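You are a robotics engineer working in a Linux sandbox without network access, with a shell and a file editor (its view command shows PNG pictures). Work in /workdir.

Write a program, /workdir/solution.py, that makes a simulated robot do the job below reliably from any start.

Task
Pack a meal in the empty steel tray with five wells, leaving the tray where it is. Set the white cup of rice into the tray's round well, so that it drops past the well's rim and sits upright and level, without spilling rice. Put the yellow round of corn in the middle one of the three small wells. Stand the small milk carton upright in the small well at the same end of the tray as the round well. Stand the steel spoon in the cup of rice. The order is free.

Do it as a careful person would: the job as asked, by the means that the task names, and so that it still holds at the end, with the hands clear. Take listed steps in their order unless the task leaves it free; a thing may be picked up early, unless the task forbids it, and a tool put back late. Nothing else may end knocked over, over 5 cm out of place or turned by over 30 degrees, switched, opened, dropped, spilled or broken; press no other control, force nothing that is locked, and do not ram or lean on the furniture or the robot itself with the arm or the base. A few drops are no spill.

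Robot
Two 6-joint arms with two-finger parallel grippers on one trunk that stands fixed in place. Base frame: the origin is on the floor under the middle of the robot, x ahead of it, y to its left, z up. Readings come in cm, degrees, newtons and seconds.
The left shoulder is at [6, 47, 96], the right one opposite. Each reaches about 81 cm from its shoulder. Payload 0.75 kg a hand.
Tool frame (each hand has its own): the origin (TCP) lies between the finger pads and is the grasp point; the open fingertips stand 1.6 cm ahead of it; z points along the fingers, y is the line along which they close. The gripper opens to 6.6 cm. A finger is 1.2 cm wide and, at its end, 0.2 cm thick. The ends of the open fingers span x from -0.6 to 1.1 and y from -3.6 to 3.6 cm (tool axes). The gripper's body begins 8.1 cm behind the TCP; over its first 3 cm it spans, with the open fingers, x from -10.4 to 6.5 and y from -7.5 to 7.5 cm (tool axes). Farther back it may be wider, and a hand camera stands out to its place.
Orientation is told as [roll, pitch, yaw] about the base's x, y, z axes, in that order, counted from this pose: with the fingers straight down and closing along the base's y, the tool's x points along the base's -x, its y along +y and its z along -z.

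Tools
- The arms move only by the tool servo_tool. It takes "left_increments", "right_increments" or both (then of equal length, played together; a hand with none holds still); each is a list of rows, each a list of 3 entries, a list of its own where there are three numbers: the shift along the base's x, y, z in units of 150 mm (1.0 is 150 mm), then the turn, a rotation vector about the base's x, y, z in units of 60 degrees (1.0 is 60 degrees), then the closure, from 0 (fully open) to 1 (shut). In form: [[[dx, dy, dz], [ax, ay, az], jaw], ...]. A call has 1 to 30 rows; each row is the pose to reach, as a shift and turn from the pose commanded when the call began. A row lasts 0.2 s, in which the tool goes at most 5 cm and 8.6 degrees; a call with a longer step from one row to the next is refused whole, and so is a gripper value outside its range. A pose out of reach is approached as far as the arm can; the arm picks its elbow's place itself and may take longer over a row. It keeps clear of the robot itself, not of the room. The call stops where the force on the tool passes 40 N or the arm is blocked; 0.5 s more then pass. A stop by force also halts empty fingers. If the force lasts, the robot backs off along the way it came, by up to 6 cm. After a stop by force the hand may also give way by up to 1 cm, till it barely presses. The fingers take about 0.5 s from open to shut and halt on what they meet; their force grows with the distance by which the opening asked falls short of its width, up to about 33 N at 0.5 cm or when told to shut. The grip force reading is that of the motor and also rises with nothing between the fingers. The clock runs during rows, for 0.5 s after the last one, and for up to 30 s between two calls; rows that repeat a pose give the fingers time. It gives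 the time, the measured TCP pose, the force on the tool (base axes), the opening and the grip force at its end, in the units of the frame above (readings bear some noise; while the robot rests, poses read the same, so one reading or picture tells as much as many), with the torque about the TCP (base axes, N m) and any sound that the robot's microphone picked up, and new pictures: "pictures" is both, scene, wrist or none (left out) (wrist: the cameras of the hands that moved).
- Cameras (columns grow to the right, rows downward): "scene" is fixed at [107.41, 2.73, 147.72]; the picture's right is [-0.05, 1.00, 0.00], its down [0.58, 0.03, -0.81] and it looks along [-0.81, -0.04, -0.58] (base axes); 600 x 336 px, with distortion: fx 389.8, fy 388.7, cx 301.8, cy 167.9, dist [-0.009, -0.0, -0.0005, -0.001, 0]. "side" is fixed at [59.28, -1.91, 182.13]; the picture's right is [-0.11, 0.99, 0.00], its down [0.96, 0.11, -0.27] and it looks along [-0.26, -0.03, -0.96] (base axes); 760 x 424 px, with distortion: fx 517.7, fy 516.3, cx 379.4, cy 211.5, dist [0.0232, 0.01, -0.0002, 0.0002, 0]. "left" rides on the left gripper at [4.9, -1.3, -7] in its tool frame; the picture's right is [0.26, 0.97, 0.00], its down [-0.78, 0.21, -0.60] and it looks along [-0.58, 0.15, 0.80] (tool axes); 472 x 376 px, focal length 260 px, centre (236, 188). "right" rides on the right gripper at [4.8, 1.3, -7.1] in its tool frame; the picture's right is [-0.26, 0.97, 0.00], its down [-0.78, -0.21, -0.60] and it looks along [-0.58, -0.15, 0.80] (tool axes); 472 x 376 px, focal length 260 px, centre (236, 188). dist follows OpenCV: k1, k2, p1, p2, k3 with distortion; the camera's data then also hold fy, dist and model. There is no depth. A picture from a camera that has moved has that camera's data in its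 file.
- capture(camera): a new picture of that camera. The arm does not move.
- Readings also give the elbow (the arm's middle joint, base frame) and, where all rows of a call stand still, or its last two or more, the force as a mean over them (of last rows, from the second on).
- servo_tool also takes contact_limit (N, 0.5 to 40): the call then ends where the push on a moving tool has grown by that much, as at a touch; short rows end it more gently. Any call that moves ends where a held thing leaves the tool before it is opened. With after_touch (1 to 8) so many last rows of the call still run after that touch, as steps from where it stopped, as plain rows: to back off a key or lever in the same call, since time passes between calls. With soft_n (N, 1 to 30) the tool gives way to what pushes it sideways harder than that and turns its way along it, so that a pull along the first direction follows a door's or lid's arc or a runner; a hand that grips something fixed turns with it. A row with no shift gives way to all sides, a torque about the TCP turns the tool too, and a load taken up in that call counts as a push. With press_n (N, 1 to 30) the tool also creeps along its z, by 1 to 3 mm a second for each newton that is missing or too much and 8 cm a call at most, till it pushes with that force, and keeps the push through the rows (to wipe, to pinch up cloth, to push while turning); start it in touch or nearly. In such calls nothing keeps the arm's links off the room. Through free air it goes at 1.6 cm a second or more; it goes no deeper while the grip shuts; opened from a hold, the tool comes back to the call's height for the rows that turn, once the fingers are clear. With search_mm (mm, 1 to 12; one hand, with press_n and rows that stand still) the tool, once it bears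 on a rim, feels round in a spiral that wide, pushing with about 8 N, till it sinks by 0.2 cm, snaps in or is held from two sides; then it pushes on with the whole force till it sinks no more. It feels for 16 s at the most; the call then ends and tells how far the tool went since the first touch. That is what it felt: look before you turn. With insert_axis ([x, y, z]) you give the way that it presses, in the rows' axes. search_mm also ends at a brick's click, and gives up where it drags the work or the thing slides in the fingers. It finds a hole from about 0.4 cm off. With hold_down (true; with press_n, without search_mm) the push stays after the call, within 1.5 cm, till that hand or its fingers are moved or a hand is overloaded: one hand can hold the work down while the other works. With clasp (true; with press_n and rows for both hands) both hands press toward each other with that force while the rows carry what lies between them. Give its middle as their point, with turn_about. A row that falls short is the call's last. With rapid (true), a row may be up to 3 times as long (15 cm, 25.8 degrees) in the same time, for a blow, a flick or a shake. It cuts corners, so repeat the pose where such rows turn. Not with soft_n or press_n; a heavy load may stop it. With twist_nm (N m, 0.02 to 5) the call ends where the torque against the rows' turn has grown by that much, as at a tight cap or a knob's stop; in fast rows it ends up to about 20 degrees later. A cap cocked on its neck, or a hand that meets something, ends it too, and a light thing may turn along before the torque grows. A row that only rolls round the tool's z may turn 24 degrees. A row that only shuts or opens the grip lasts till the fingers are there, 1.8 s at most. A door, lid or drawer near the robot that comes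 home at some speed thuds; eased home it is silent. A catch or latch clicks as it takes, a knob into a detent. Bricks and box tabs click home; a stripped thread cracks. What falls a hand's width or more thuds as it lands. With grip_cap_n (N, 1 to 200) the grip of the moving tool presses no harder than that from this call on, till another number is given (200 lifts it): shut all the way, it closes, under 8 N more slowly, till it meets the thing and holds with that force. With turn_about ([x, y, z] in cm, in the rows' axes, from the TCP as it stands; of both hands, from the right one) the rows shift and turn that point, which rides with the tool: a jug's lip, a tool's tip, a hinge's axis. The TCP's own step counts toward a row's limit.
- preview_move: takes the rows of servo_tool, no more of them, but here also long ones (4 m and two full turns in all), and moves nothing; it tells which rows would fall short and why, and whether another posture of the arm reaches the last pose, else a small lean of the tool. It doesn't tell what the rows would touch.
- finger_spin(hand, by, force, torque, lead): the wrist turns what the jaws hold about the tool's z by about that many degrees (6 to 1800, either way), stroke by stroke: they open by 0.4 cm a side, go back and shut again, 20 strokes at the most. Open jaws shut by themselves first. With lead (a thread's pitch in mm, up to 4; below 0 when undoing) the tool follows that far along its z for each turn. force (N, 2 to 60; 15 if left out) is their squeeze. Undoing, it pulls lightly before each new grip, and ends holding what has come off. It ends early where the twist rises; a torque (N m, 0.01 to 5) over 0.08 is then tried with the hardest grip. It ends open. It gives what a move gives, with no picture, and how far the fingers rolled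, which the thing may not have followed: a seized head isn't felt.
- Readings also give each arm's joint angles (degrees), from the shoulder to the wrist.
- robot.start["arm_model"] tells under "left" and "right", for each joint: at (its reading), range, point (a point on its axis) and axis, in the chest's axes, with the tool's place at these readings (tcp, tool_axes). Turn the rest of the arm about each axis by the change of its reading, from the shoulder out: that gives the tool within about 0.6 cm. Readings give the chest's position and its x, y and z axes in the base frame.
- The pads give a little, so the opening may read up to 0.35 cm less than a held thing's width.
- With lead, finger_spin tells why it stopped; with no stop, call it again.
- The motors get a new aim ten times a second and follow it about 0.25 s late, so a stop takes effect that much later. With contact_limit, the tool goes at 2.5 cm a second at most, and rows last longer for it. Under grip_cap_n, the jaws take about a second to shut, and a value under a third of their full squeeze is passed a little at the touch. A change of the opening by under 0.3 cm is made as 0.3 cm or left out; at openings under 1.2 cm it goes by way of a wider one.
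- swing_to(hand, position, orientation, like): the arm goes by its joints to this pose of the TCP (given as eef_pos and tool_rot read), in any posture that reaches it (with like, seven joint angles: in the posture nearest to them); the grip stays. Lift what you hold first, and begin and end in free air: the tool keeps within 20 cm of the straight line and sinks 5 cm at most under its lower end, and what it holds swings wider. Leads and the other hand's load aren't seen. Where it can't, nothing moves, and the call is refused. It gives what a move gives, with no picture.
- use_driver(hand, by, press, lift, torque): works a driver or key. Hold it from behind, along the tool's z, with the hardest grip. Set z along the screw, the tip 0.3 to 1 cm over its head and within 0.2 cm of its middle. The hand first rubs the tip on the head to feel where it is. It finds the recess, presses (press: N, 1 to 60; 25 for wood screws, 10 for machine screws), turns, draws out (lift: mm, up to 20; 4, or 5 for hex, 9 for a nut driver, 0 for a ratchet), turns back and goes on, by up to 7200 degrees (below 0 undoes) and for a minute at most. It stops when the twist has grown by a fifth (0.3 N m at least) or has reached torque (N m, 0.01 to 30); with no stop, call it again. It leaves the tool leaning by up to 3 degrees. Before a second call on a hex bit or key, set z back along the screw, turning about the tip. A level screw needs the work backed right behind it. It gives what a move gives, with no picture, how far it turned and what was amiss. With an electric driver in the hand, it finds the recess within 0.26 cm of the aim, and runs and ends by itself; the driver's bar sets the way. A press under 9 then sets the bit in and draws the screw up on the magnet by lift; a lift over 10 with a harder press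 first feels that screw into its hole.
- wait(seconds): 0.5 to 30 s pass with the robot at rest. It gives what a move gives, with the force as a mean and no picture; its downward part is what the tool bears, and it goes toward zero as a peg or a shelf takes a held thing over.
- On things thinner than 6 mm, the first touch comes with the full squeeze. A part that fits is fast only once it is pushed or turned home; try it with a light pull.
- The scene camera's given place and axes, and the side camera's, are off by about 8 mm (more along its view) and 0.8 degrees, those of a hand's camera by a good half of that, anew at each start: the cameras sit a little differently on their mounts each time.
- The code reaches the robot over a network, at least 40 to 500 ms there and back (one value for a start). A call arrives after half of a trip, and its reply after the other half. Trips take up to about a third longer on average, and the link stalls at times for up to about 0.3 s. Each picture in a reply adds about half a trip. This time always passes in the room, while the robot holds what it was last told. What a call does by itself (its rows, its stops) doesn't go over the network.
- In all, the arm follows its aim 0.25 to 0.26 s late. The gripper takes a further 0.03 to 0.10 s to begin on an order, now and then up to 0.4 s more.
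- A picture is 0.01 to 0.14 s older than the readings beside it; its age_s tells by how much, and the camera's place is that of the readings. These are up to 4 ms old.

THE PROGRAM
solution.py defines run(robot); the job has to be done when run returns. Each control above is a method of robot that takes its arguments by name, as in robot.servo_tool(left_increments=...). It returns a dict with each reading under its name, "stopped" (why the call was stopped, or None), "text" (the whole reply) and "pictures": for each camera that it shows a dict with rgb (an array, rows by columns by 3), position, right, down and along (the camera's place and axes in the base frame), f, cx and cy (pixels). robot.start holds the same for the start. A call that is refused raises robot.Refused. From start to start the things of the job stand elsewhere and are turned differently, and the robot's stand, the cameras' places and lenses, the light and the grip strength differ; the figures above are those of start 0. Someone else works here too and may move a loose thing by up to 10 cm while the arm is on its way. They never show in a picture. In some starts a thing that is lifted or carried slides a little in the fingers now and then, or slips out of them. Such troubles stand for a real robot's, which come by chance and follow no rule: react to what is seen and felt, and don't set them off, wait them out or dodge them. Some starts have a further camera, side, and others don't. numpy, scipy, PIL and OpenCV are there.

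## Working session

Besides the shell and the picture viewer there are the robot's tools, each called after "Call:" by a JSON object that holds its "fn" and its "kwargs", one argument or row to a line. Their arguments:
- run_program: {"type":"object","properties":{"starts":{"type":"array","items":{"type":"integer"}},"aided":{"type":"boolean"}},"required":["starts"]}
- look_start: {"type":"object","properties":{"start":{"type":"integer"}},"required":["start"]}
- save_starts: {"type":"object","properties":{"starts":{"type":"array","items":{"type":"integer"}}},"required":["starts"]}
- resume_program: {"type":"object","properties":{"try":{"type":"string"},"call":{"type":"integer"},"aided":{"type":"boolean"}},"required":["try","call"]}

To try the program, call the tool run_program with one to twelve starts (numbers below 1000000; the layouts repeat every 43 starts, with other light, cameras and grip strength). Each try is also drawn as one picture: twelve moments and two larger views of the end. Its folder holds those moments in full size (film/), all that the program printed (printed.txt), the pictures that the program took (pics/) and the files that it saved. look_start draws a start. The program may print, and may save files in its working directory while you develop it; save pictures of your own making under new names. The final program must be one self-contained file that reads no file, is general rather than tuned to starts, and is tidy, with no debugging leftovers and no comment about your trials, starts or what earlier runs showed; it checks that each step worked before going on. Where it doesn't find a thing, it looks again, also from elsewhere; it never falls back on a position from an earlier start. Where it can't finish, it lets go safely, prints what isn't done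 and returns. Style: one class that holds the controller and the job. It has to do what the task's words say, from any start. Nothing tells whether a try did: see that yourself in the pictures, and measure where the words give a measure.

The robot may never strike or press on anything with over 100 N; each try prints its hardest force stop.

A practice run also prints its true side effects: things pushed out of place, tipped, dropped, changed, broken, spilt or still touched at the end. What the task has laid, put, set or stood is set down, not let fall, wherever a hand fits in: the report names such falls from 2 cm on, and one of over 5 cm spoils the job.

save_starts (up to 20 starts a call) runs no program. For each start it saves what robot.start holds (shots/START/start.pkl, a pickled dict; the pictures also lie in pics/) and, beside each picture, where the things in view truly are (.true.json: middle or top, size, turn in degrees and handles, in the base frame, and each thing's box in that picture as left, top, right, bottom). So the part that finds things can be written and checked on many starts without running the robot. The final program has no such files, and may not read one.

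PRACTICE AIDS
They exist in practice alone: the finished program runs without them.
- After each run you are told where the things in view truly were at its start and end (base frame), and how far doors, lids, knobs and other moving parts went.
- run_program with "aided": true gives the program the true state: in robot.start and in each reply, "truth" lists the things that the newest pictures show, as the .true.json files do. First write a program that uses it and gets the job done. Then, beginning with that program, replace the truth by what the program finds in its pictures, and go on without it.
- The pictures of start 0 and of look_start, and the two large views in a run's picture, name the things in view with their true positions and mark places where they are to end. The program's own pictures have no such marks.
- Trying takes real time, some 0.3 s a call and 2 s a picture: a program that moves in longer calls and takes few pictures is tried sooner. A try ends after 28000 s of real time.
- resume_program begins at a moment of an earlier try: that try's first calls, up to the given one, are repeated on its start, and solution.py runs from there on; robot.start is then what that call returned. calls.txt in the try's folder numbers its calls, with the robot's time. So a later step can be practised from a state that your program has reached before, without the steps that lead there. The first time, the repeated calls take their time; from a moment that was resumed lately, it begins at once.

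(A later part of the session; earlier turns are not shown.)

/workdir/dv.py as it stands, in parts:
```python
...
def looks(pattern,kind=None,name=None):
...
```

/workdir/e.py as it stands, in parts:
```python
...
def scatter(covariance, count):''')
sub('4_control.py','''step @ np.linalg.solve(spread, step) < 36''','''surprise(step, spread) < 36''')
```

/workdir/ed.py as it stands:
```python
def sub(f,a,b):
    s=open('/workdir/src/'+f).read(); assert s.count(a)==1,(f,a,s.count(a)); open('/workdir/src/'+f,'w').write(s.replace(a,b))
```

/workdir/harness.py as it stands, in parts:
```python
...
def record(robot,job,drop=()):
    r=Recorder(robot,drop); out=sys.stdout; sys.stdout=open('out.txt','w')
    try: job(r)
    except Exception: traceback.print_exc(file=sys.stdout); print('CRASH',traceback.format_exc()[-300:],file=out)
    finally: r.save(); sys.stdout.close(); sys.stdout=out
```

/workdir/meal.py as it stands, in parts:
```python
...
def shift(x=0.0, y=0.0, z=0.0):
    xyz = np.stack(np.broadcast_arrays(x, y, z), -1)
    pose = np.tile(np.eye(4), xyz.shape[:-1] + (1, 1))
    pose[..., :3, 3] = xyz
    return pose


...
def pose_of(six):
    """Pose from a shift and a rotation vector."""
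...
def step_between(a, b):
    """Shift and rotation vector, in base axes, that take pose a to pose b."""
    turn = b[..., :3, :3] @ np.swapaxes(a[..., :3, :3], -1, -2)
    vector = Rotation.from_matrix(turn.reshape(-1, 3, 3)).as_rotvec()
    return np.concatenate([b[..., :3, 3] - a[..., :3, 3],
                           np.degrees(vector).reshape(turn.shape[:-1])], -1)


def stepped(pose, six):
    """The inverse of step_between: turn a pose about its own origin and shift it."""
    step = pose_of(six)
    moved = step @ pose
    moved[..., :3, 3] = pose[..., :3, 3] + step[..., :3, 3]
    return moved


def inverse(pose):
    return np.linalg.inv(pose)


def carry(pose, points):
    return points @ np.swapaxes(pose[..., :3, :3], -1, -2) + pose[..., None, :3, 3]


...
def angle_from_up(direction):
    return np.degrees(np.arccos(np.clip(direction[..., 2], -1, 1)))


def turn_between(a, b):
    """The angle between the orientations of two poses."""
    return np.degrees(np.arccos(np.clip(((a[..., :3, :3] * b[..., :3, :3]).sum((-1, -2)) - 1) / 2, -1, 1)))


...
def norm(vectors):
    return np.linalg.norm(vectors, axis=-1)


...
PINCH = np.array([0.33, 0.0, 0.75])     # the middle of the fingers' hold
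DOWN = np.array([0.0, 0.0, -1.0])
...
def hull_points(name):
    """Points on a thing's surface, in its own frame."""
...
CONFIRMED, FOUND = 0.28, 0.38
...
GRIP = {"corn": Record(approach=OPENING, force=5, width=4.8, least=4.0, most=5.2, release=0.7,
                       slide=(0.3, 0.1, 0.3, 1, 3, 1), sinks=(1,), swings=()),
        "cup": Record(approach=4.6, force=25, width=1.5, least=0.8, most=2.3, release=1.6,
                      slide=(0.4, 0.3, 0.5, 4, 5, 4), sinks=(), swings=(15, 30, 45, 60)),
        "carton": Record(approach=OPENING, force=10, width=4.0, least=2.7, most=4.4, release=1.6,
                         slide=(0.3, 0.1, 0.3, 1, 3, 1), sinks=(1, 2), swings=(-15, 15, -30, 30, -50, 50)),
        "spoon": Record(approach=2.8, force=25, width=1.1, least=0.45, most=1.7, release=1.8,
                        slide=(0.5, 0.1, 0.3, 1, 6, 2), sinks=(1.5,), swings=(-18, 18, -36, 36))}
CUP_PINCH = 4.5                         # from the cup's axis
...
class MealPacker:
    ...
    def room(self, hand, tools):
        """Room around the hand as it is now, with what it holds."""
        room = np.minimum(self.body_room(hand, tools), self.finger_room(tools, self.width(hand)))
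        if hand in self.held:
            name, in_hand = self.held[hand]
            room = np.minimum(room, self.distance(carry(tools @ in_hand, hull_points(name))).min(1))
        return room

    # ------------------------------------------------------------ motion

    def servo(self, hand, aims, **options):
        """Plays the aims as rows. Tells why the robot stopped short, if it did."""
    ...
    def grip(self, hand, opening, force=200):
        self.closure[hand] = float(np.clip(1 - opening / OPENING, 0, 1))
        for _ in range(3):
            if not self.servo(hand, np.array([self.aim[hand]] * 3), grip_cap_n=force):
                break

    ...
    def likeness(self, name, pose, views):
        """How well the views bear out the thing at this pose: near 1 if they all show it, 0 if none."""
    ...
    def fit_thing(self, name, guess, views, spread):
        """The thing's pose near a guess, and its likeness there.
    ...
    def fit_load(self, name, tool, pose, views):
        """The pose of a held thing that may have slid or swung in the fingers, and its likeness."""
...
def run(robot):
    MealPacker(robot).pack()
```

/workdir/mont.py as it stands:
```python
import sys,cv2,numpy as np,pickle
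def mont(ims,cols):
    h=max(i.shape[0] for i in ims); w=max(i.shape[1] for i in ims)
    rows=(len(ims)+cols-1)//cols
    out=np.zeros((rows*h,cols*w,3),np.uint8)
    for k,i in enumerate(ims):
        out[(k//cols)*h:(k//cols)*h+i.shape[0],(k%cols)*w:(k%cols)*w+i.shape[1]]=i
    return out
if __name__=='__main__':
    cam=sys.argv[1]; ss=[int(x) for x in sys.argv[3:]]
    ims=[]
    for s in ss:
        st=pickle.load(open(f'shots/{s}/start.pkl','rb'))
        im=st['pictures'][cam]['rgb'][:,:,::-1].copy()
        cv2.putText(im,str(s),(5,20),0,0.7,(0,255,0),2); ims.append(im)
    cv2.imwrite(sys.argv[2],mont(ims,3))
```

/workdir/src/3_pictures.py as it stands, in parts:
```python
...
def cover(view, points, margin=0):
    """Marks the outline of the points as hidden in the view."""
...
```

```bash
cd /workdir; cat t37.py; python t37.py 030_start144:162:load 030_start138:148:load 2>&1 | tail -5; cat dv.py
```

```text
from dv import *
import sys
ims=[]
for a in sys.argv[1:]:
    run,k,kind=(a.split(':')+['load'])[:3]
    for L in looks(run,kind):
        if L.k==int(k):
            for v in L.views:
                z=1.5 if v.name in HANDS else 4
                im=canvas(v,z); im=(255*(im/255)**0.7).astype(np.uint8)
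                for pose,col in ((getattr(L,'prior',L.pose),(255,128,0)),(L.pose,(0,255,0))):
                    e=own_edges(L.name,carry(inverse(pose),v.pose[None,:3,3])[0]); P=carry(pose,e[:,:3]); f=sample(v.free,project(v,P)[0])>0.5
                    dots(im,v,P[f],z,col,1); dots(im,v,P[~f],z,col,0)
                c=(project(v,P)[0].mean(0)*z).astype(int); h=230; im=np.pad(im,((h,h),(h,h),(0,0))); c=np.clip(c,0,(im.shape[1]-2*h,im.shape[0]-2*h))
                im=im[c[1]:c[1]+2*h,c[0]:c[0]+2*h].copy(); cv2.putText(im,f'{L.run[4:]} {L.k} {v.name}',(3,12),0,0.45,(0,255,255),1); ims.append(im)
cv2.imwrite('v/a.png',mont(ims,3))
"""development helpers"""
from meal import *
import meal, pickle, glob, json, os, time
from mont import mont
np.set_printoptions(precision=2,suppress=True,linewidth=170)
KEY={'cup':'rice measuring cup','corn':'corn round','carton':'small plain milk carton','spoon':'tasting spoon','tray':'steel meal tray'}
def shot(s):
    st=pickle.load(open(f'/workdir/shots/{s}/start.pkl','rb')); d={}
    for f in glob.glob(f'/workdir/shots/{s}/pics/*.true.json'):
        for t in json.load(open(f))['things']: d[t['name']]=t
    return st,d
def true_pose(d,name):
    if name=='tray':
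        if KEY['tray'] in d: t=d[KEY['tray']]; return standing(*t['centre'][:2],t['yaw'])
        t=d['left meal tray middle small well']; return standing(*t['top'][:2],t['yaw'])@shift(5.4)
    t=d[KEY[name]]; return standing(*t['centre'][:2],t['yaw'],COUNTER if name=='spoon' else t['foot_top_z'][0])
def offset(d): return np.round((np.array(d['counter cloth']['centre'][:2])-(39.4,31.8))/5)*5
def canvas(v,sc=1): return cv2.resize((v.rgb[:,:,::-1]*255).astype(np.uint8),None,fx=sc,fy=sc,interpolation=cv2.INTER_CUBIC)
def dots(im,v,P,sc=1,col=(0,255,0),r=0):
    q,z=project(v,P)
    for u,w in ((q+0.5)*sc-0.5)[z>1]:
        if abs(u)<5000 and abs(w)<5000: cv2.circle(im,(int(round(u)),int(round(w))),r,col,-1)
    return im
def wire(lo,hi):
    c=block(*zip(lo,hi)); return np.vstack([line_edge(a,b,0.3)[:,:3] for i,a in enumerate(c) for b in c[:i] if (a!=b).sum()==1])
def fixed_view(st,d,n):
    v=make_view(n,st['pictures'][n]); T=true_pose(d,'tray'); C=np.diag([1.5,1.5,1,.5,.5,.8])**2
    S=scatter(C,1500); k=edge_support(v,stepped(T,S),TRAY_EDGES[::2],0.3)[0].sum(1).argmax()
    x,_=fit_edges([(v,TRAY_EDGES)],T,C,(.3,.2,.1),S[k]); v.pose=T@inverse(stepped(T,x))@v.pose; return v
import harness
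def replay(run,drop=()):
    r=harness.Replay(run,drop); m=MealPacker(r); return r,m,m.survey()
def srun(run): return int(run.split('start')[1])
def err(name,T,m_tray,d):
    t=m_tray@inverse(true_pose(d,'tray'))@true_pose(d,name); e=step_between(t,T); a=wrap(yaw_of(T)-yaw_of(t))
    a={'carton':(a+90)%180-90,'spoon':a}.get(name,0); return norm(e[:2]),a
def looks(pattern,kind=None,name=None):
    for f in sorted(glob.glob('/tmp/looks/'+pattern+'.pkl')+glob.glob('/workdir/runs/'+pattern+'/looks.pkl')):
        for L in pickle.load(open(f,'rb')):
            if (kind and L['kind']!=kind) or (name and L['name']!=name): continue
            views=[]
            for d in L['views']:
                rgb=cv2.imdecode(d['rgb'],1); P=d['pose']
                v=make_view(d['name'],dict(rgb=rgb,position=P[:3,3],right=P[:3,0],down=P[:3,1],along=P[:3,2],f=d['focal'][0],fy=d['focal'][1],cx=d['centre'][0],cy=d['centre'][1],dist=d['lens']))
                v.free=np.unpackbits(d['free'])[:rgb.shape[0]*rgb.shape[1]].reshape(rgb.shape[:2]).astype(np.float32); views.append(v)
            m=MealPacker.__new__(MealPacker); m.poses=L['poses']; m.station=L['station']; m.held=L['held']; m.last_seen={}; m.tool=L['tools'].get; m.tries=dict.fromkeys(THINGS,1)
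            yield Record(run=f.replace('/looks.pkl','.pkl').split('/')[-1][:-4],m=m,**{**L,'views':views})
def overlay(L,pose,sc=1,crop=None):
    ims=[]
    for v,edge in L.m.sights(L.name,pose,L.views):
        z=sc if v.name in HANDS else 3
        im=canvas(v,z); s,f=edge_support(v,pose,edge,0.1); P=carry(pose,edge[:,:3])
        dots(im,v,P[s>0.4],z,(0,255,0),1); dots(im,v,P[(s<=0.4)&(f>0.5)],z,(0,0,255),1)
        c=(project(v,P)[0].mean(0)*z).astype(int); h=170; im=np.pad(im,((h,h),(h,h),(0,0))); c=np.clip(c,0,(im.shape[1]-2*h,im.shape[0]-2*h))
        im=im[c[1]:c[1]+2*h,c[0]:c[0]+2*h].copy(); cv2.putText(im,f'{L.run[4:]} {L.k} {L.kind} {v.name}',(3,12),0,0.45,(0,255,255),1); ims.append(im)
    return ims
```

View /workdir/v/a.png

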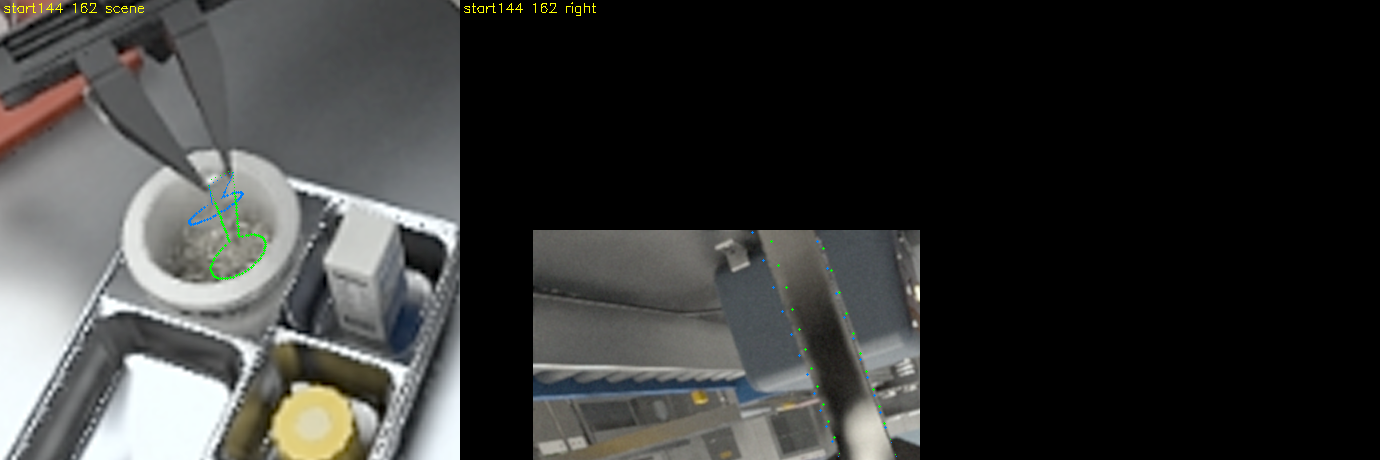

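```bash
cd /workdir; python - <<'E'
import glob,re,numpy as np
n=0
for f in sorted(glob.glob('runs/*/out.txt')):
    for l in open(f):
        if ' load spoon' in l:
            try: v=np.array(re.findall(r'\[([^\]]*)\]',l)[-1].split(),float)
            except: continue
            if len(v)!=6: continue
            n+=1
            if np.linalg.norm(v[3:])>7 or np.linalg.norm(v[:3])>1.1: print(f[5:-8],l.strip()[:210])
print(n)
E
cat > t62.py <<'E'
from dv import *
import sys
for L in looks('030_start144','load','spoon'):
    m=L.m
    tool,pose=L.tool,L.prior
    pinch = tool @ shift(*PINCH); grip=GRIP['spoon']; axis=pinch[:3,1]
    changes = [np.zeros(6), *((*sink * DOWN, 0, 0, 0) for sink in grip.sinks), *((0, 0, 0, *swing * axis / norm(axis)) for swing in grip.swings)]
    for change in changes:
        rest = inverse(pinch) @ stepped(pinch, change) @ inverse(pinch) @ pose
        spread = 100 * step_between(pinch @ rest, pinch @ pose_of(np.diag(grip.slide) / 100) @ rest)
        f,lk=m.fit_thing('spoon',pinch@rest,L.views,spread)
        print(L.k,np.array(change),round(lk,2),step_between(inverse(tool)@pose,inverse(tool)@f),[round(m.likeness('spoon',f,[v]),2) for v in L.views])
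E
python t62.py
```

```text
011_start5 [192 t364] load spoon [ 52.74 -11.4  101.75] y-95 t56 TRUE d[ 0.64 -0.7  -0.75] y-99 t80 0.19 [ 0.31  0.32 -0.55 -8.35 -1.32  0.25] 0.90
015_start6 [172 t347] load spoon [ 62.5   -9.54 103.13] y71 t116 TRUE d[0.7  0.26 1.03] y71 t110 0.36 [-1.21  0.02 -0.06  0.13 -5.53 -0.01] 0.95
017_start10 [203 t413] load spoon [ 66.46 -12.41 100.22] y-46 t102 TRUE d[ 0.86 -0.21  0.52] y-58 t101 0.38 [ 0.15 -0.39 -0.52  0.1   6.48 -3.  ] 1.16
017_start23 [154 t289] load spoon [ 50.92 -12.49 102.2 ] y150 t76 TRUE d[-0.08 -0.09  0.3 ] y150 t74 0.59 [ 0.91 -0.12  0.27 -0.16  7.13  0.92] 0.92
017_start24 [147 t297] load spoon [ 68.23  -8.85 100.16] y-148 t83 TRUE d[ 1.23  1.05 -0.04] y-137 t67 0.44 [ 0.77  0.02  1.54  0.58 15.99  1.59] 0.96
017_start24 [152 t306] load spoon [ 62.15 -17.24 100.6 ] y-75 t87 TRUE d[ 0.25  0.16 -0.2 ] y15 t92 0.43 [ -0.88   0.03  -1.07   0.11 -20.45  -2.  ] 0.96
017_start24 [156 t313] load spoon [ 66.49  -8.03 100.44] y-123 t85 TRUE d[ 0.99  1.37 -0.26] y-117 t72 0.39 [ 0.77 -0.02  1.27  0.26 18.17  0.6 ] 0.96
017_start24 [163 t331] load spoon [35.96  5.7  95.48] y92 t14 TRUE d[ 0.36 -0.1  -0.02] y92 t14 0.64 [ -0.53   0.04  -1.28   0.15 -12.96  -2.25] 0.96
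018_start30 [222 t458] load spoon [ 66.35  14.56 100.9 ] y-177 t79 TRUE d[0.35 0.06 0.1 ] y-177 t77 0.43 [-0.42  0.01  0.75  0.02 -9.14  0.13] 0.93
029_start96 [188 t347] load spoon [ 67.05 -12.19 100.27] y-10 t113 0.42 [-0.61  0.06  0.71  0.03 -8.51  0.03] 1.08
030_start144 [162 t316] load spoon [ 61.04 -16.66 100.32] y-90 t83 0.36 [ -0.31  -0.15   1.92  -0.09 -15.81  -1.11] 1.23
182
158 [0. 0. 0. 0. 0. 0.] 0.38 [ 0.47 -0.02 -0.12 -0.09  2.32 -0.32] [np.float64(0.21), np.float64(0.4)]
158 [ 0.   0.  -1.5  0.   0.   0. ] 0.39 [ 0.68 -0.14  0.33  0.59  7.5   0.25] [np.float64(0.23), np.float64(0.45)]
158 [ 0.    0.    0.   17.91  1.77 -0.48] 0.31 [ 0.36  0.03  0.1  -0.01 -1.26  0.28] [np.float64(0.16), np.float64(0.4)]
158 [  0.     0.     0.   -17.91  -1.77   0.48] 0.38 [ 0.47 -0.06 -0.21  0.06  4.54 -0.68] [np.float64(0.21), np.float64(0.4)]
158 [ 0.    0.    0.   35.81  3.54 -0.96] 0.2 [ -0.7   -0.21   2.41  -0.26 -25.12  -1.76] [np.float64(0.09), np.float64(0.29)]
158 [  0.     0.     0.   -35.81  -3.54   0.96] 0.26 [ 0.22  0.15 -2.05 -0.17 22.44  0.88] [np.float64(0.12), np.float64(0.36)]
162 [0. 0. 0. 0. 0. 0.] 0.36 [ -0.31  -0.15   1.92  -0.09 -15.81  -1.11] [np.float64(0.18), np.float64(0.42)]
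162 [ 0.   0.  -1.5  0.   0.   0. ] 0.27 [  1.02  -0.28   2.25  -0.05 -12.    -1.37] [np.float64(0.08), np.float64(0.28)]
162 [ 0.    0.    0.   17.77 -2.87 -0.12] 0.36 [ -0.27  -0.14   1.9   -0.19 -16.36  -1.09] [np.float64(0.19), np.float64(0.41)]
162 [  0.     0.     0.   -17.77   2.87   0.12] 0.29 [-0.51  0.1  -1.47 -0.09 13.02  0.74] [np.float64(0.01), np.float64(0.29)]
162 [ 0.    0.    0.   35.54 -5.75 -0.24] 0.19 [ -0.72  -0.09   3.22   0.28 -30.41   0.15] [np.float64(0.05), np.float64(0.31)]
162 [  0.     0.     0.   -35.54   5.75   0.24] 0.17 [-2.   -0.07 -4.53  0.09 39.03 -0.52] [np.float64(0.01), np.float64(0.17)]
```

```bash
cd /workdir; cat > t63.py <<'E'
from dv import *
import sys
res={}
for L in looks('0*','load','spoon'):
    if not L.truth or not hasattr(L,'tool') or not hasattr(L,'prior'): continue
    t=L.truth; m=L.m
    def e(p):
        c=carry(p,np.array([[0,0,0.3]]))[0]
        return norm(c-t['centre']),abs(angle_from_up(p[:3,2])-t['tilt'])
    row=[e(L.prior)]
    for sw in (6,3,2):
        GRIP['spoon'].slide=(0.5,0.1,0.3,1,sw,2)
        for views in (L.views,[v for v in L.views if v.name!='side']):
            f,lk=m.fit_load('spoon',L.tool,L.prior,views)
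            row.append(e(f if lk>CONFIRMED else L.prior))
    res[L.run,L.k]=row
    print(L.run,L.k,np.round(np.array(row)[:,1],0),np.round(np.array(row)[:,0],1),flush=True)
R=np.array(list(res.values())); print(len(R)); print(R.mean(0).T); print(np.percentile(R,90,axis=0).T); print(R.max(0).T)
E
timeout 560 python t63.py 2>&1 | tail -90
```

```text
016_start16 145 [0. 0. 0. 0. 0. 0. 0.] [0.5 0.4 0.6 0.4 0.6 0.4 0.6]
016_start16 150 [4. 1. 0. 1. 1. 0. 1.] [0.7 0.5 0.5 0.5 0.5 0.5 0.5]
016_start17 199 [0. 1. 1. 2. 0. 2. 0.] [0.4 0.3 0.8 0.3 0.8 0.2 0.8]
016_start17 204 [1. 3. 3. 2. 2. 1. 2.] [0.5 0.6 0.4 0.6 0.6 0.6 0.3]
016_start20 249 [0. 2. 0. 2. 1. 3. 2.] [0.1 0.1 0.2 0.1 0.2 0.1 0.1]
016_start20 254 [2. 2. 1. 1. 1. 1. 1.] [0.8 1.1 0.8 1.1 1.  1.1 0.8]
016_start21 143 [1. 0. 0. 0. 0. 0. 0.] [1.  0.9 0.9 0.9 0.9 0.8 0.9]
016_start21 149 [0. 1. 3. 1. 3. 1. 2.] [0.9 0.7 0.5 0.7 0.6 0.7 0.6]
016_start22 179 [0. 1. 1. 1. 1. 1. 0.] [0.4 0.2 0.3 0.3 0.3 0.3 0.3]
016_start22 184 [4. 1. 1. 1. 0. 1. 0.] [0.3 0.5 0.4 0.5 0.4 0.4 0.4]
017_start10 197 [2. 1. 4. 0. 3. 0. 2.] [1.  0.9 1.1 1.  1.1 0.9 1.1]
017_start10 203 [8. 1. 2. 2. 2. 8. 3.] [1.6 1.  1.  1.  0.9 1.6 0.9]
017_start10 209 [2. 0. 0. 1. 1. 2. 2.] [0.9 0.9 0.9 0.9 0.9 1.  1. ]
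017_start10 216 [3. 2. 2. 3. 3. 3. 3.] [1.3 1.5 1.5 1.5 1.5 1.5 1.5]
017_start10 224 [8. 5. 5. 5. 5. 6. 6.] [1.2 1.3 1.3 1.3 1.3 1.3 1.3]
017_start10 253 [0. 2. 1. 2. 0. 2. 1.] [0.8 0.9 1.  0.9 1.  0.9 1. ]
017_start10 258 [2. 3. 2. 1. 1. 1. 1.] [0.9 0.8 0.7 0.7 0.7 0.5 0.5]
017_start18 227 [1. 1. 0. 1. 1. 1. 1.] [0.6 0.6 0.3 0.6 0.3 0.6 0.3]
017_start18 232 [0. 2. 3. 2. 2. 2. 2.] [0.9 0.4 0.4 0.4 0.4 0.4 0.4]
017_start19 140 [1. 3. 0. 1. 1. 1. 1.] [0.7 0.9 0.9 0.8 0.9 0.8 0.9]
017_start19 146 [4. 1. 5. 1. 1. 2. 4.] [0.7 0.9 1.  1.  1.  1.  0.7]
017_start19 151 [1. 2. 0. 2. 0. 2. 0.] [0.9 0.9 1.  0.9 1.  0.9 1. ]
017_start19 156 [1. 0. 0. 1. 1. 1. 1.] [0.9 1.  1.  1.  0.9 1.  0.9]
017_start19 162 [1. 2. 0. 2. 0. 2. 0.] [1.  1.  1.1 1.  1.1 1.  1.1]
017_start19 167 [1. 0. 0. 1. 0. 1. 1.] [0.9 1.  1.  1.  1.  1.  1. ]
017_start19 172 [1. 2. 0. 2. 0. 1. 0.] [1.1 1.  1.1 1.  1.1 0.9 1.1]
017_start19 178 [1. 2. 2. 1. 0. 1. 0.] [1.  1.2 1.  1.2 1.1 1.2 1.1]
017_start19 184 [1. 0. 1. 0. 1. 1. 1.] [0.7 0.8 0.8 0.8 0.8 0.8 0.8]
017_start19 189 [0. 1. 0. 1. 0. 1. 0.] [0.5 0.7 0.5 0.7 0.5 0.6 0.5]
017_start23 149 [1. 1. 1. 1. 1. 1. 1.] [0.3 0.3 0.3 0.3 0.3 0.3 0.3]
017_start23 154 [5. 2. 1. 0. 1. 0. 1.] [0.8 0.3 0.3 0.3 0.2 0.3 0.3]
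017_start24 141 [1. 0. 0. 0. 0. 0. 0.] [0.5 0.3 0.3 0.3 0.3 0.3 0.3]
017_start24 147 [ 0.  1. 17.  1. 17.  1. 17.] [0.3 0.3 1.6 0.3 1.6 0.3 1.6]
017_start24 152 [16.  1.  5.  0.  4.  0.  3.] [1.5 0.4 0.3 0.4 0.3 0.4 0.3]
017_start24 156 [ 5. 13.  5. 15.  5. 15.  5.] [0.3 1.7 0.3 1.5 0.3 1.5 0.3]
017_start24 163 [12.  1.  0.  2.  1.  3.  3.] [1.4 0.4 0.4 0.4 0.4 0.4 0.4]
017_start24 192 [1. 0. 0. 0. 1. 1. 1.] [0.2 0.3 0.3 0.3 0.3 0.3 0.3]
017_start24 198 [1. 0. 0. 0. 0. 0. 0.] [0.3 0.4 0.4 0.4 0.4 0.4 0.4]
017_start25 177 [1. 1. 2. 1. 1. 1. 1.] [0.3 0.2 0.2 0.2 0.2 0.2 0.2]
017_start25 182 [1. 2. 2. 2. 2. 1. 1.] [0.4 0.3 0.3 0.3 0.3 0.3 0.3]
017_start26 136 [2. 0. 0. 0. 0. 0. 0.] [0.3 0.5 0.8 0.5 0.8 0.6 0.8]
017_start26 141 [1. 3. 1. 3. 1. 3. 1.] [0.7 0.4 0.5 0.4 0.5 0.5 0.5]
017_start27 151 [1. 0. 0. 0. 0. 0. 0.] [0.8 0.6 0.6 0.6 0.6 0.6 0.6]
017_start27 157 [0. 1. 0. 0. 0. 0. 0.] [0.5 0.5 0.5 0.5 0.5 0.5 0.5]
018_start0 161 [0. 0. 0. 0. 0. 1. 1.] [0.5 0.6 0.6 0.6 0.6 0.7 0.7]
018_start0 165 [0. 1. 1. 0. 0. 0. 0.] [0.9 0.8 0.8 1.  1.  1.  1. ]
018_start28 119 [2. 1. 1. 2. 2. 2. 2.] [0.4 0.4 0.4 0.4 0.4 0.3 0.3]
018_start28 123 [3. 0. 0. 2. 2. 2. 2.] [0.2 0.3 0.3 0.6 0.6 0.6 0.6]
018_start29 175 [1. 1. 1. 1. 1. 1. 1.] [0.5 0.6 0.6 0.5 0.5 0.5 0.5]
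018_start29 179 [1. 2. 2. 2. 2. 2. 2.] [0.4 0.5 0.5 0.5 0.5 0.5 0.5]
018_start30 218 [1. 0. 0. 0. 0. 0. 0.] [0.4 0.6 0.6 0.5 0.5 0.5 0.5]
018_start30 222 [7. 2. 2. 4. 4. 4. 4.] [0.5 0.4 0.4 0.4 0.4 0.5 0.5]
018_start31 133 [1. 2. 2. 2. 2. 1. 1.] [0.5 0.8 0.8 0.7 0.7 0.7 0.7]
018_start31 138 [2. 2. 2. 2. 2. 0. 0.] [0.7 0.8 0.8 0.9 0.9 0.8 0.8]
018_start32 163 [1. 2. 2. 1. 1. 1. 1.] [0.7 0.5 0.5 0.7 0.7 0.7 0.7]
018_start32 168 [2. 2. 2. 2. 2. 2. 2.] [0.9 1.  1.  1.  1.  1.  1. ]
019_start44 283 [0. 0. 0. 1. 1. 1. 0.] [0.3 0.5 0.6 0.4 0.5 0.4 0.5]
019_start44 288 [3. 2. 2. 1. 1. 0. 0.] [0.3 0.6 0.6 0.6 0.6 0.7 0.7]
019_start45 186 [2. 1. 1. 1. 1. 1. 1.] [0.9 0.7 0.7 0.7 0.7 0.7 0.7]
019_start45 191 [1. 2. 2. 2. 2. 2. 2.] [1.1 1.1 1.1 1.1 1.1 1.1 1.1]
019_start47 183 [1. 2. 2. 2. 2. 2. 2.] [0.2 0.4 0.3 0.4 0.3 0.4 0.3]
019_start47 188 [1. 3. 3. 3. 3. 3. 3.] [0.4 0.3 0.3 0.3 0.3 0.3 0.3]
019_start48 245 [2. 0. 0. 0. 0. 1. 1.] [0.7 0.7 0.7 0.7 0.7 0.7 0.7]
019_start48 250 [1. 2. 2. 1. 1. 1. 1.] [0.9 0.9 0.9 0.9 0.9 0.9 0.9]
019_start50 191 [2. 0. 0. 0. 0. 0. 1.] [0.6 0.7 0.7 0.7 0.7 0.7 0.7]
019_start50 196 [1. 1. 0. 1. 0. 1. 0.] [0.8 0.8 0.9 0.8 0.8 0.8 0.8]
026_start59 228 [0. 1. 1. 0. 0. 0. 0.] [0.1 0.2 0.2 0.2 0.2 0.2 0.2]
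026_start59 233 [0. 0. 1. 0. 1. 0. 1.] [0.4 0.5 0.5 0.5 0.5 0.5 0.5]
026_start65 184 [1. 1. 0. 1. 0. 1. 1.] [0.2 0.4 0.4 0.4 0.4 0.4 0.4]
026_start65 189 [3. 2. 2. 2. 2. 3. 2.] [0.6 0.4 0.4 0.4 0.4 0.4 0.4]
026_start67 228 [0. 0. 1. 0. 1. 0. 1.] [0.4 0.2 0.3 0.2 0.3 0.2 0.2]
026_start67 234 [0. 1. 0. 0. 0. 0. 0.] [0.7 0.5 0.5 0.5 0.5 0.5 0.5]
027_start51 147 [0. 2. 0. 0. 0. 1. 0.] [0.8 1.  0.8 0.9 0.8 0.8 0.8]
027_start51 152 [1. 0. 0. 0. 0. 0. 0.] [0.9 0.8 0.8 0.8 0.8 0.8 0.8]
027_start51 156 [0. 3. 1. 3. 1. 2. 0.] [0.9 0.7 0.9 0.7 0.9 0.7 0.9]
027_start52 153 [0. 1. 0. 0. 0. 0. 0.] [0.8 0.9 0.8 0.9 0.8 0.9 0.8]
027_start52 158 [4. 2. 2. 2. 2. 2. 2.] [0.9 1.  0.9 1.  0.9 1.  1. ]
027_start52 162 [2. 2. 2. 2. 2. 2. 2.] [1.1 1.1 1.4 1.1 1.1 1.1 1.1]
027_start54 150 [2. 2. 2. 2. 2. 2. 2.] [0.4 0.4 0.6 0.4 0.6 0.5 0.6]
027_start54 155 [1. 3. 2. 3. 2. 2. 2.] [0.3 0.3 0.4 0.3 0.4 0.3 0.4]
027_start54 159 [3. 1. 1. 0. 0. 0. 0.] [0.2 0.5 0.5 0.4 0.4 0.4 0.4]
81
[[0.66 0.65 0.65 0.65 0.66 0.66 0.65]
 [1.89 1.47 1.43 1.42 1.38 1.48 1.45]]
[[1.05 1.01 1.03 1.02 1.05 1.04 1.05]
 [4.   2.64 2.78 2.48 2.57 2.58 2.81]]
[[ 1.58  1.71  1.58  1.52  1.58  1.58  1.58]
 [15.73 13.36 16.69 15.36 16.76 15.17 16.87]]
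```

```bash
cd /workdir; python t37.py 017_start24:147:load 017_start24:156:load 2>&1 | tail -5; python - <<'E'
import cv2
a=cv2.imread('/workdir/v/a.png'); print(a.shape); cv2.imwrite('/workdir/v/a.png',cv2.resize(a,None,fx=0.75,fy=0.75,interpolation=cv2.INTER_AREA))
E
```

```text
(920, 1380, 3)
```

View /workdir/v/a.png

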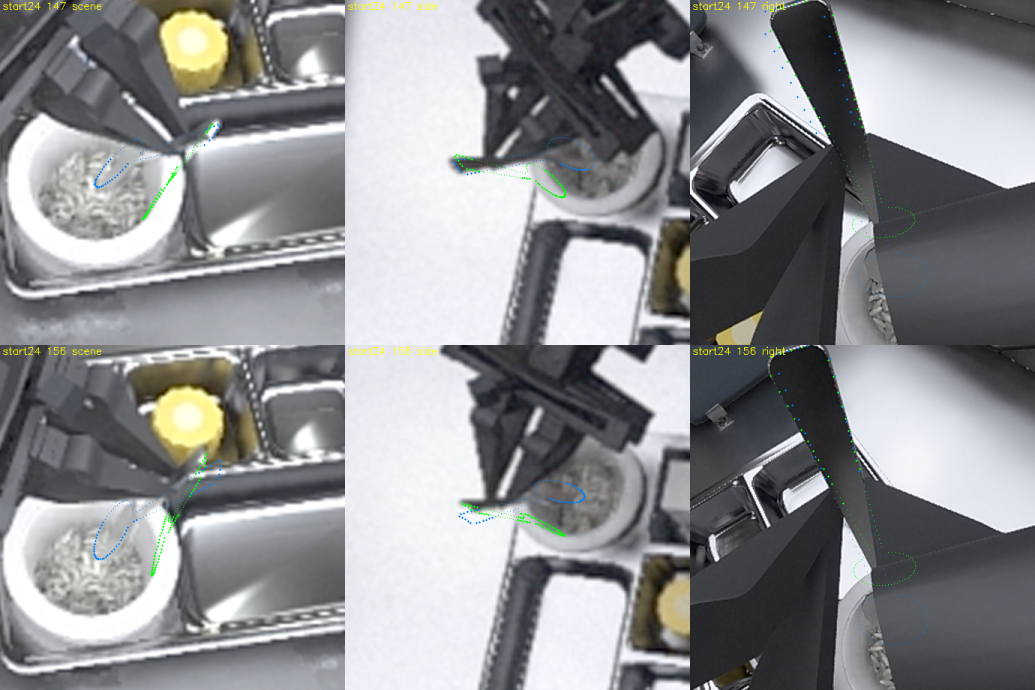

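```bash
cd /workdir; cat > t63.py <<'E'
from dv import *
import sys
res={}
for L in looks('0*','load','spoon'):
    if not hasattr(L,'tool') or not hasattr(L,'prior'): continue
    t=L.truth; m=L.m
    if not t and not L.run.startswith(('029','030')): continue
    def e(p):
        c=carry(p,np.array([[0,0,0.3]]))[0]
        if not t: return norm(step_between(L.prior,p)[:3]),turn_between(L.prior,p)
        return norm(c-t['centre']),abs(angle_from_up(p[:3,2])-t['tilt'])
    row=[e(L.prior)]; lks=[]
    if 'cup' in m.poses:
        for v in L.views: cover(v,carry(m.poses['cup'],hull_points('cup')),2)
    for sw in (4,):
        GRIP['spoon'].slide=(0.5,0.1,0.3,1,sw,2)
        for views in (L.views,[v for v in L.views if v.name!='side']):
            f,lk=m.fit_load('spoon',L.tool,L.prior,views); lks.append(lk)
            row.append(e(f if lk>CONFIRMED else L.prior))
    if t: res[L.run,L.k]=row
    if np.array(row)[:,1].max()>4.5: print(L.run,L.k,bool(t),np.round(np.array(row)[:,1],0),np.round(np.array(row)[:,0],1),np.round(lks,2),flush=True)
R=np.array(list(res.values())); print(len(R)); print(R.mean(0).T); print(np.percentile(R,90,axis=0).T); print(R.max(0).T)
E
timeout 560 python t63.py 2>&1 | tail -40
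```

```text
016_start17 204 True [1. 5. 5.] [0.5 0.6 0.6] [0.4 0.4]
017_start10 203 True [8. 2. 2.] [1.6 1.  1. ] [0.39 0.39]
017_start10 224 True [8. 5. 5.] [1.2 1.3 1.3] [0.43 0.43]
017_start19 146 True [4. 5. 5.] [0.7 0.6 0.6] [0.46 0.46]
017_start23 154 True [5. 2. 1.] [0.8 0.3 0.3] [0.54 0.57]
017_start24 152 True [16.  5. 12.] [1.5 0.3 1.4] [0.29 0.33]
017_start24 156 True [5. 1. 1.] [0.3 0.4 0.4] [0.35 0.34]
017_start24 163 True [12.  1.  1.] [1.4 0.4 0.4] [0.49 0.44]
017_start25 182 True [1. 5. 5.] [0.4 0.2 0.2] [0.49 0.49]
017_start26 141 True [1. 6. 1.] [0.7 0.8 0.8] [0.39 0.5 ]
018_start30 222 True [7. 5. 5.] [0.5 0.5 0.5] [0.39 0.39]
027_start54 155 True [1. 8. 8.] [0.3 1.  1. ] [0.48 0.53]
029_start131 145 False [0. 4. 6.] [0.  0.4 0.5] [0.49 0.44]
030_start142 138 False [0. 6. 6.] [0.  0.7 0.7] [0.49 0.49]
030_start145 138 False [0. 5. 5.] [0.  0.4 0.4] [0.61 0.61]
030_start152 140 False [0. 6. 6.] [0.  0.4 0.4] [0.53 0.53]
81
[[0.66 0.64 0.66]
 [1.89 1.71 1.71]]
[[1.05 0.95 0.97]
 [4.   3.41 3.41]]
[[ 1.58  1.55  1.55]
 [15.73  7.8  12.4 ]]
```

```bash
cd /workdir; python - <<'E'
from ed import sub
sub('7_act.py','''        name, in_hand = self.held[hand]
        tool = self.tool(hand)
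        pose, likeness = self.fit_load(''','''        name, in_hand = self.held[hand]
        if name == "spoon" and "cup" in self.poses:
            # The edges of the cup and of the rice behind it would pass for the spoon's.
            for view in views:
                cover(view, carry(self.poses["cup"], hull_points("cup")), 2)
        tool = self.tool(hand)
        pose, likeness = self.fit_load(''')
sub('4_control.py','slide=(0.5, 0.1, 0.3, 1, 6, 2)','slide=(0.5, 0.1, 0.3, 1, 3.5, 2)')
E
sh build.sh; python final.py; cp meal.py /tmp/meal_031.py
cat > solution.py <<'E'
import sys; sys.path.insert(0,'/workdir')
import harness, devrun
def run(robot): harness.record(robot,devrun.job)
E
```

```text
1611 lines; longer than 120: []
```

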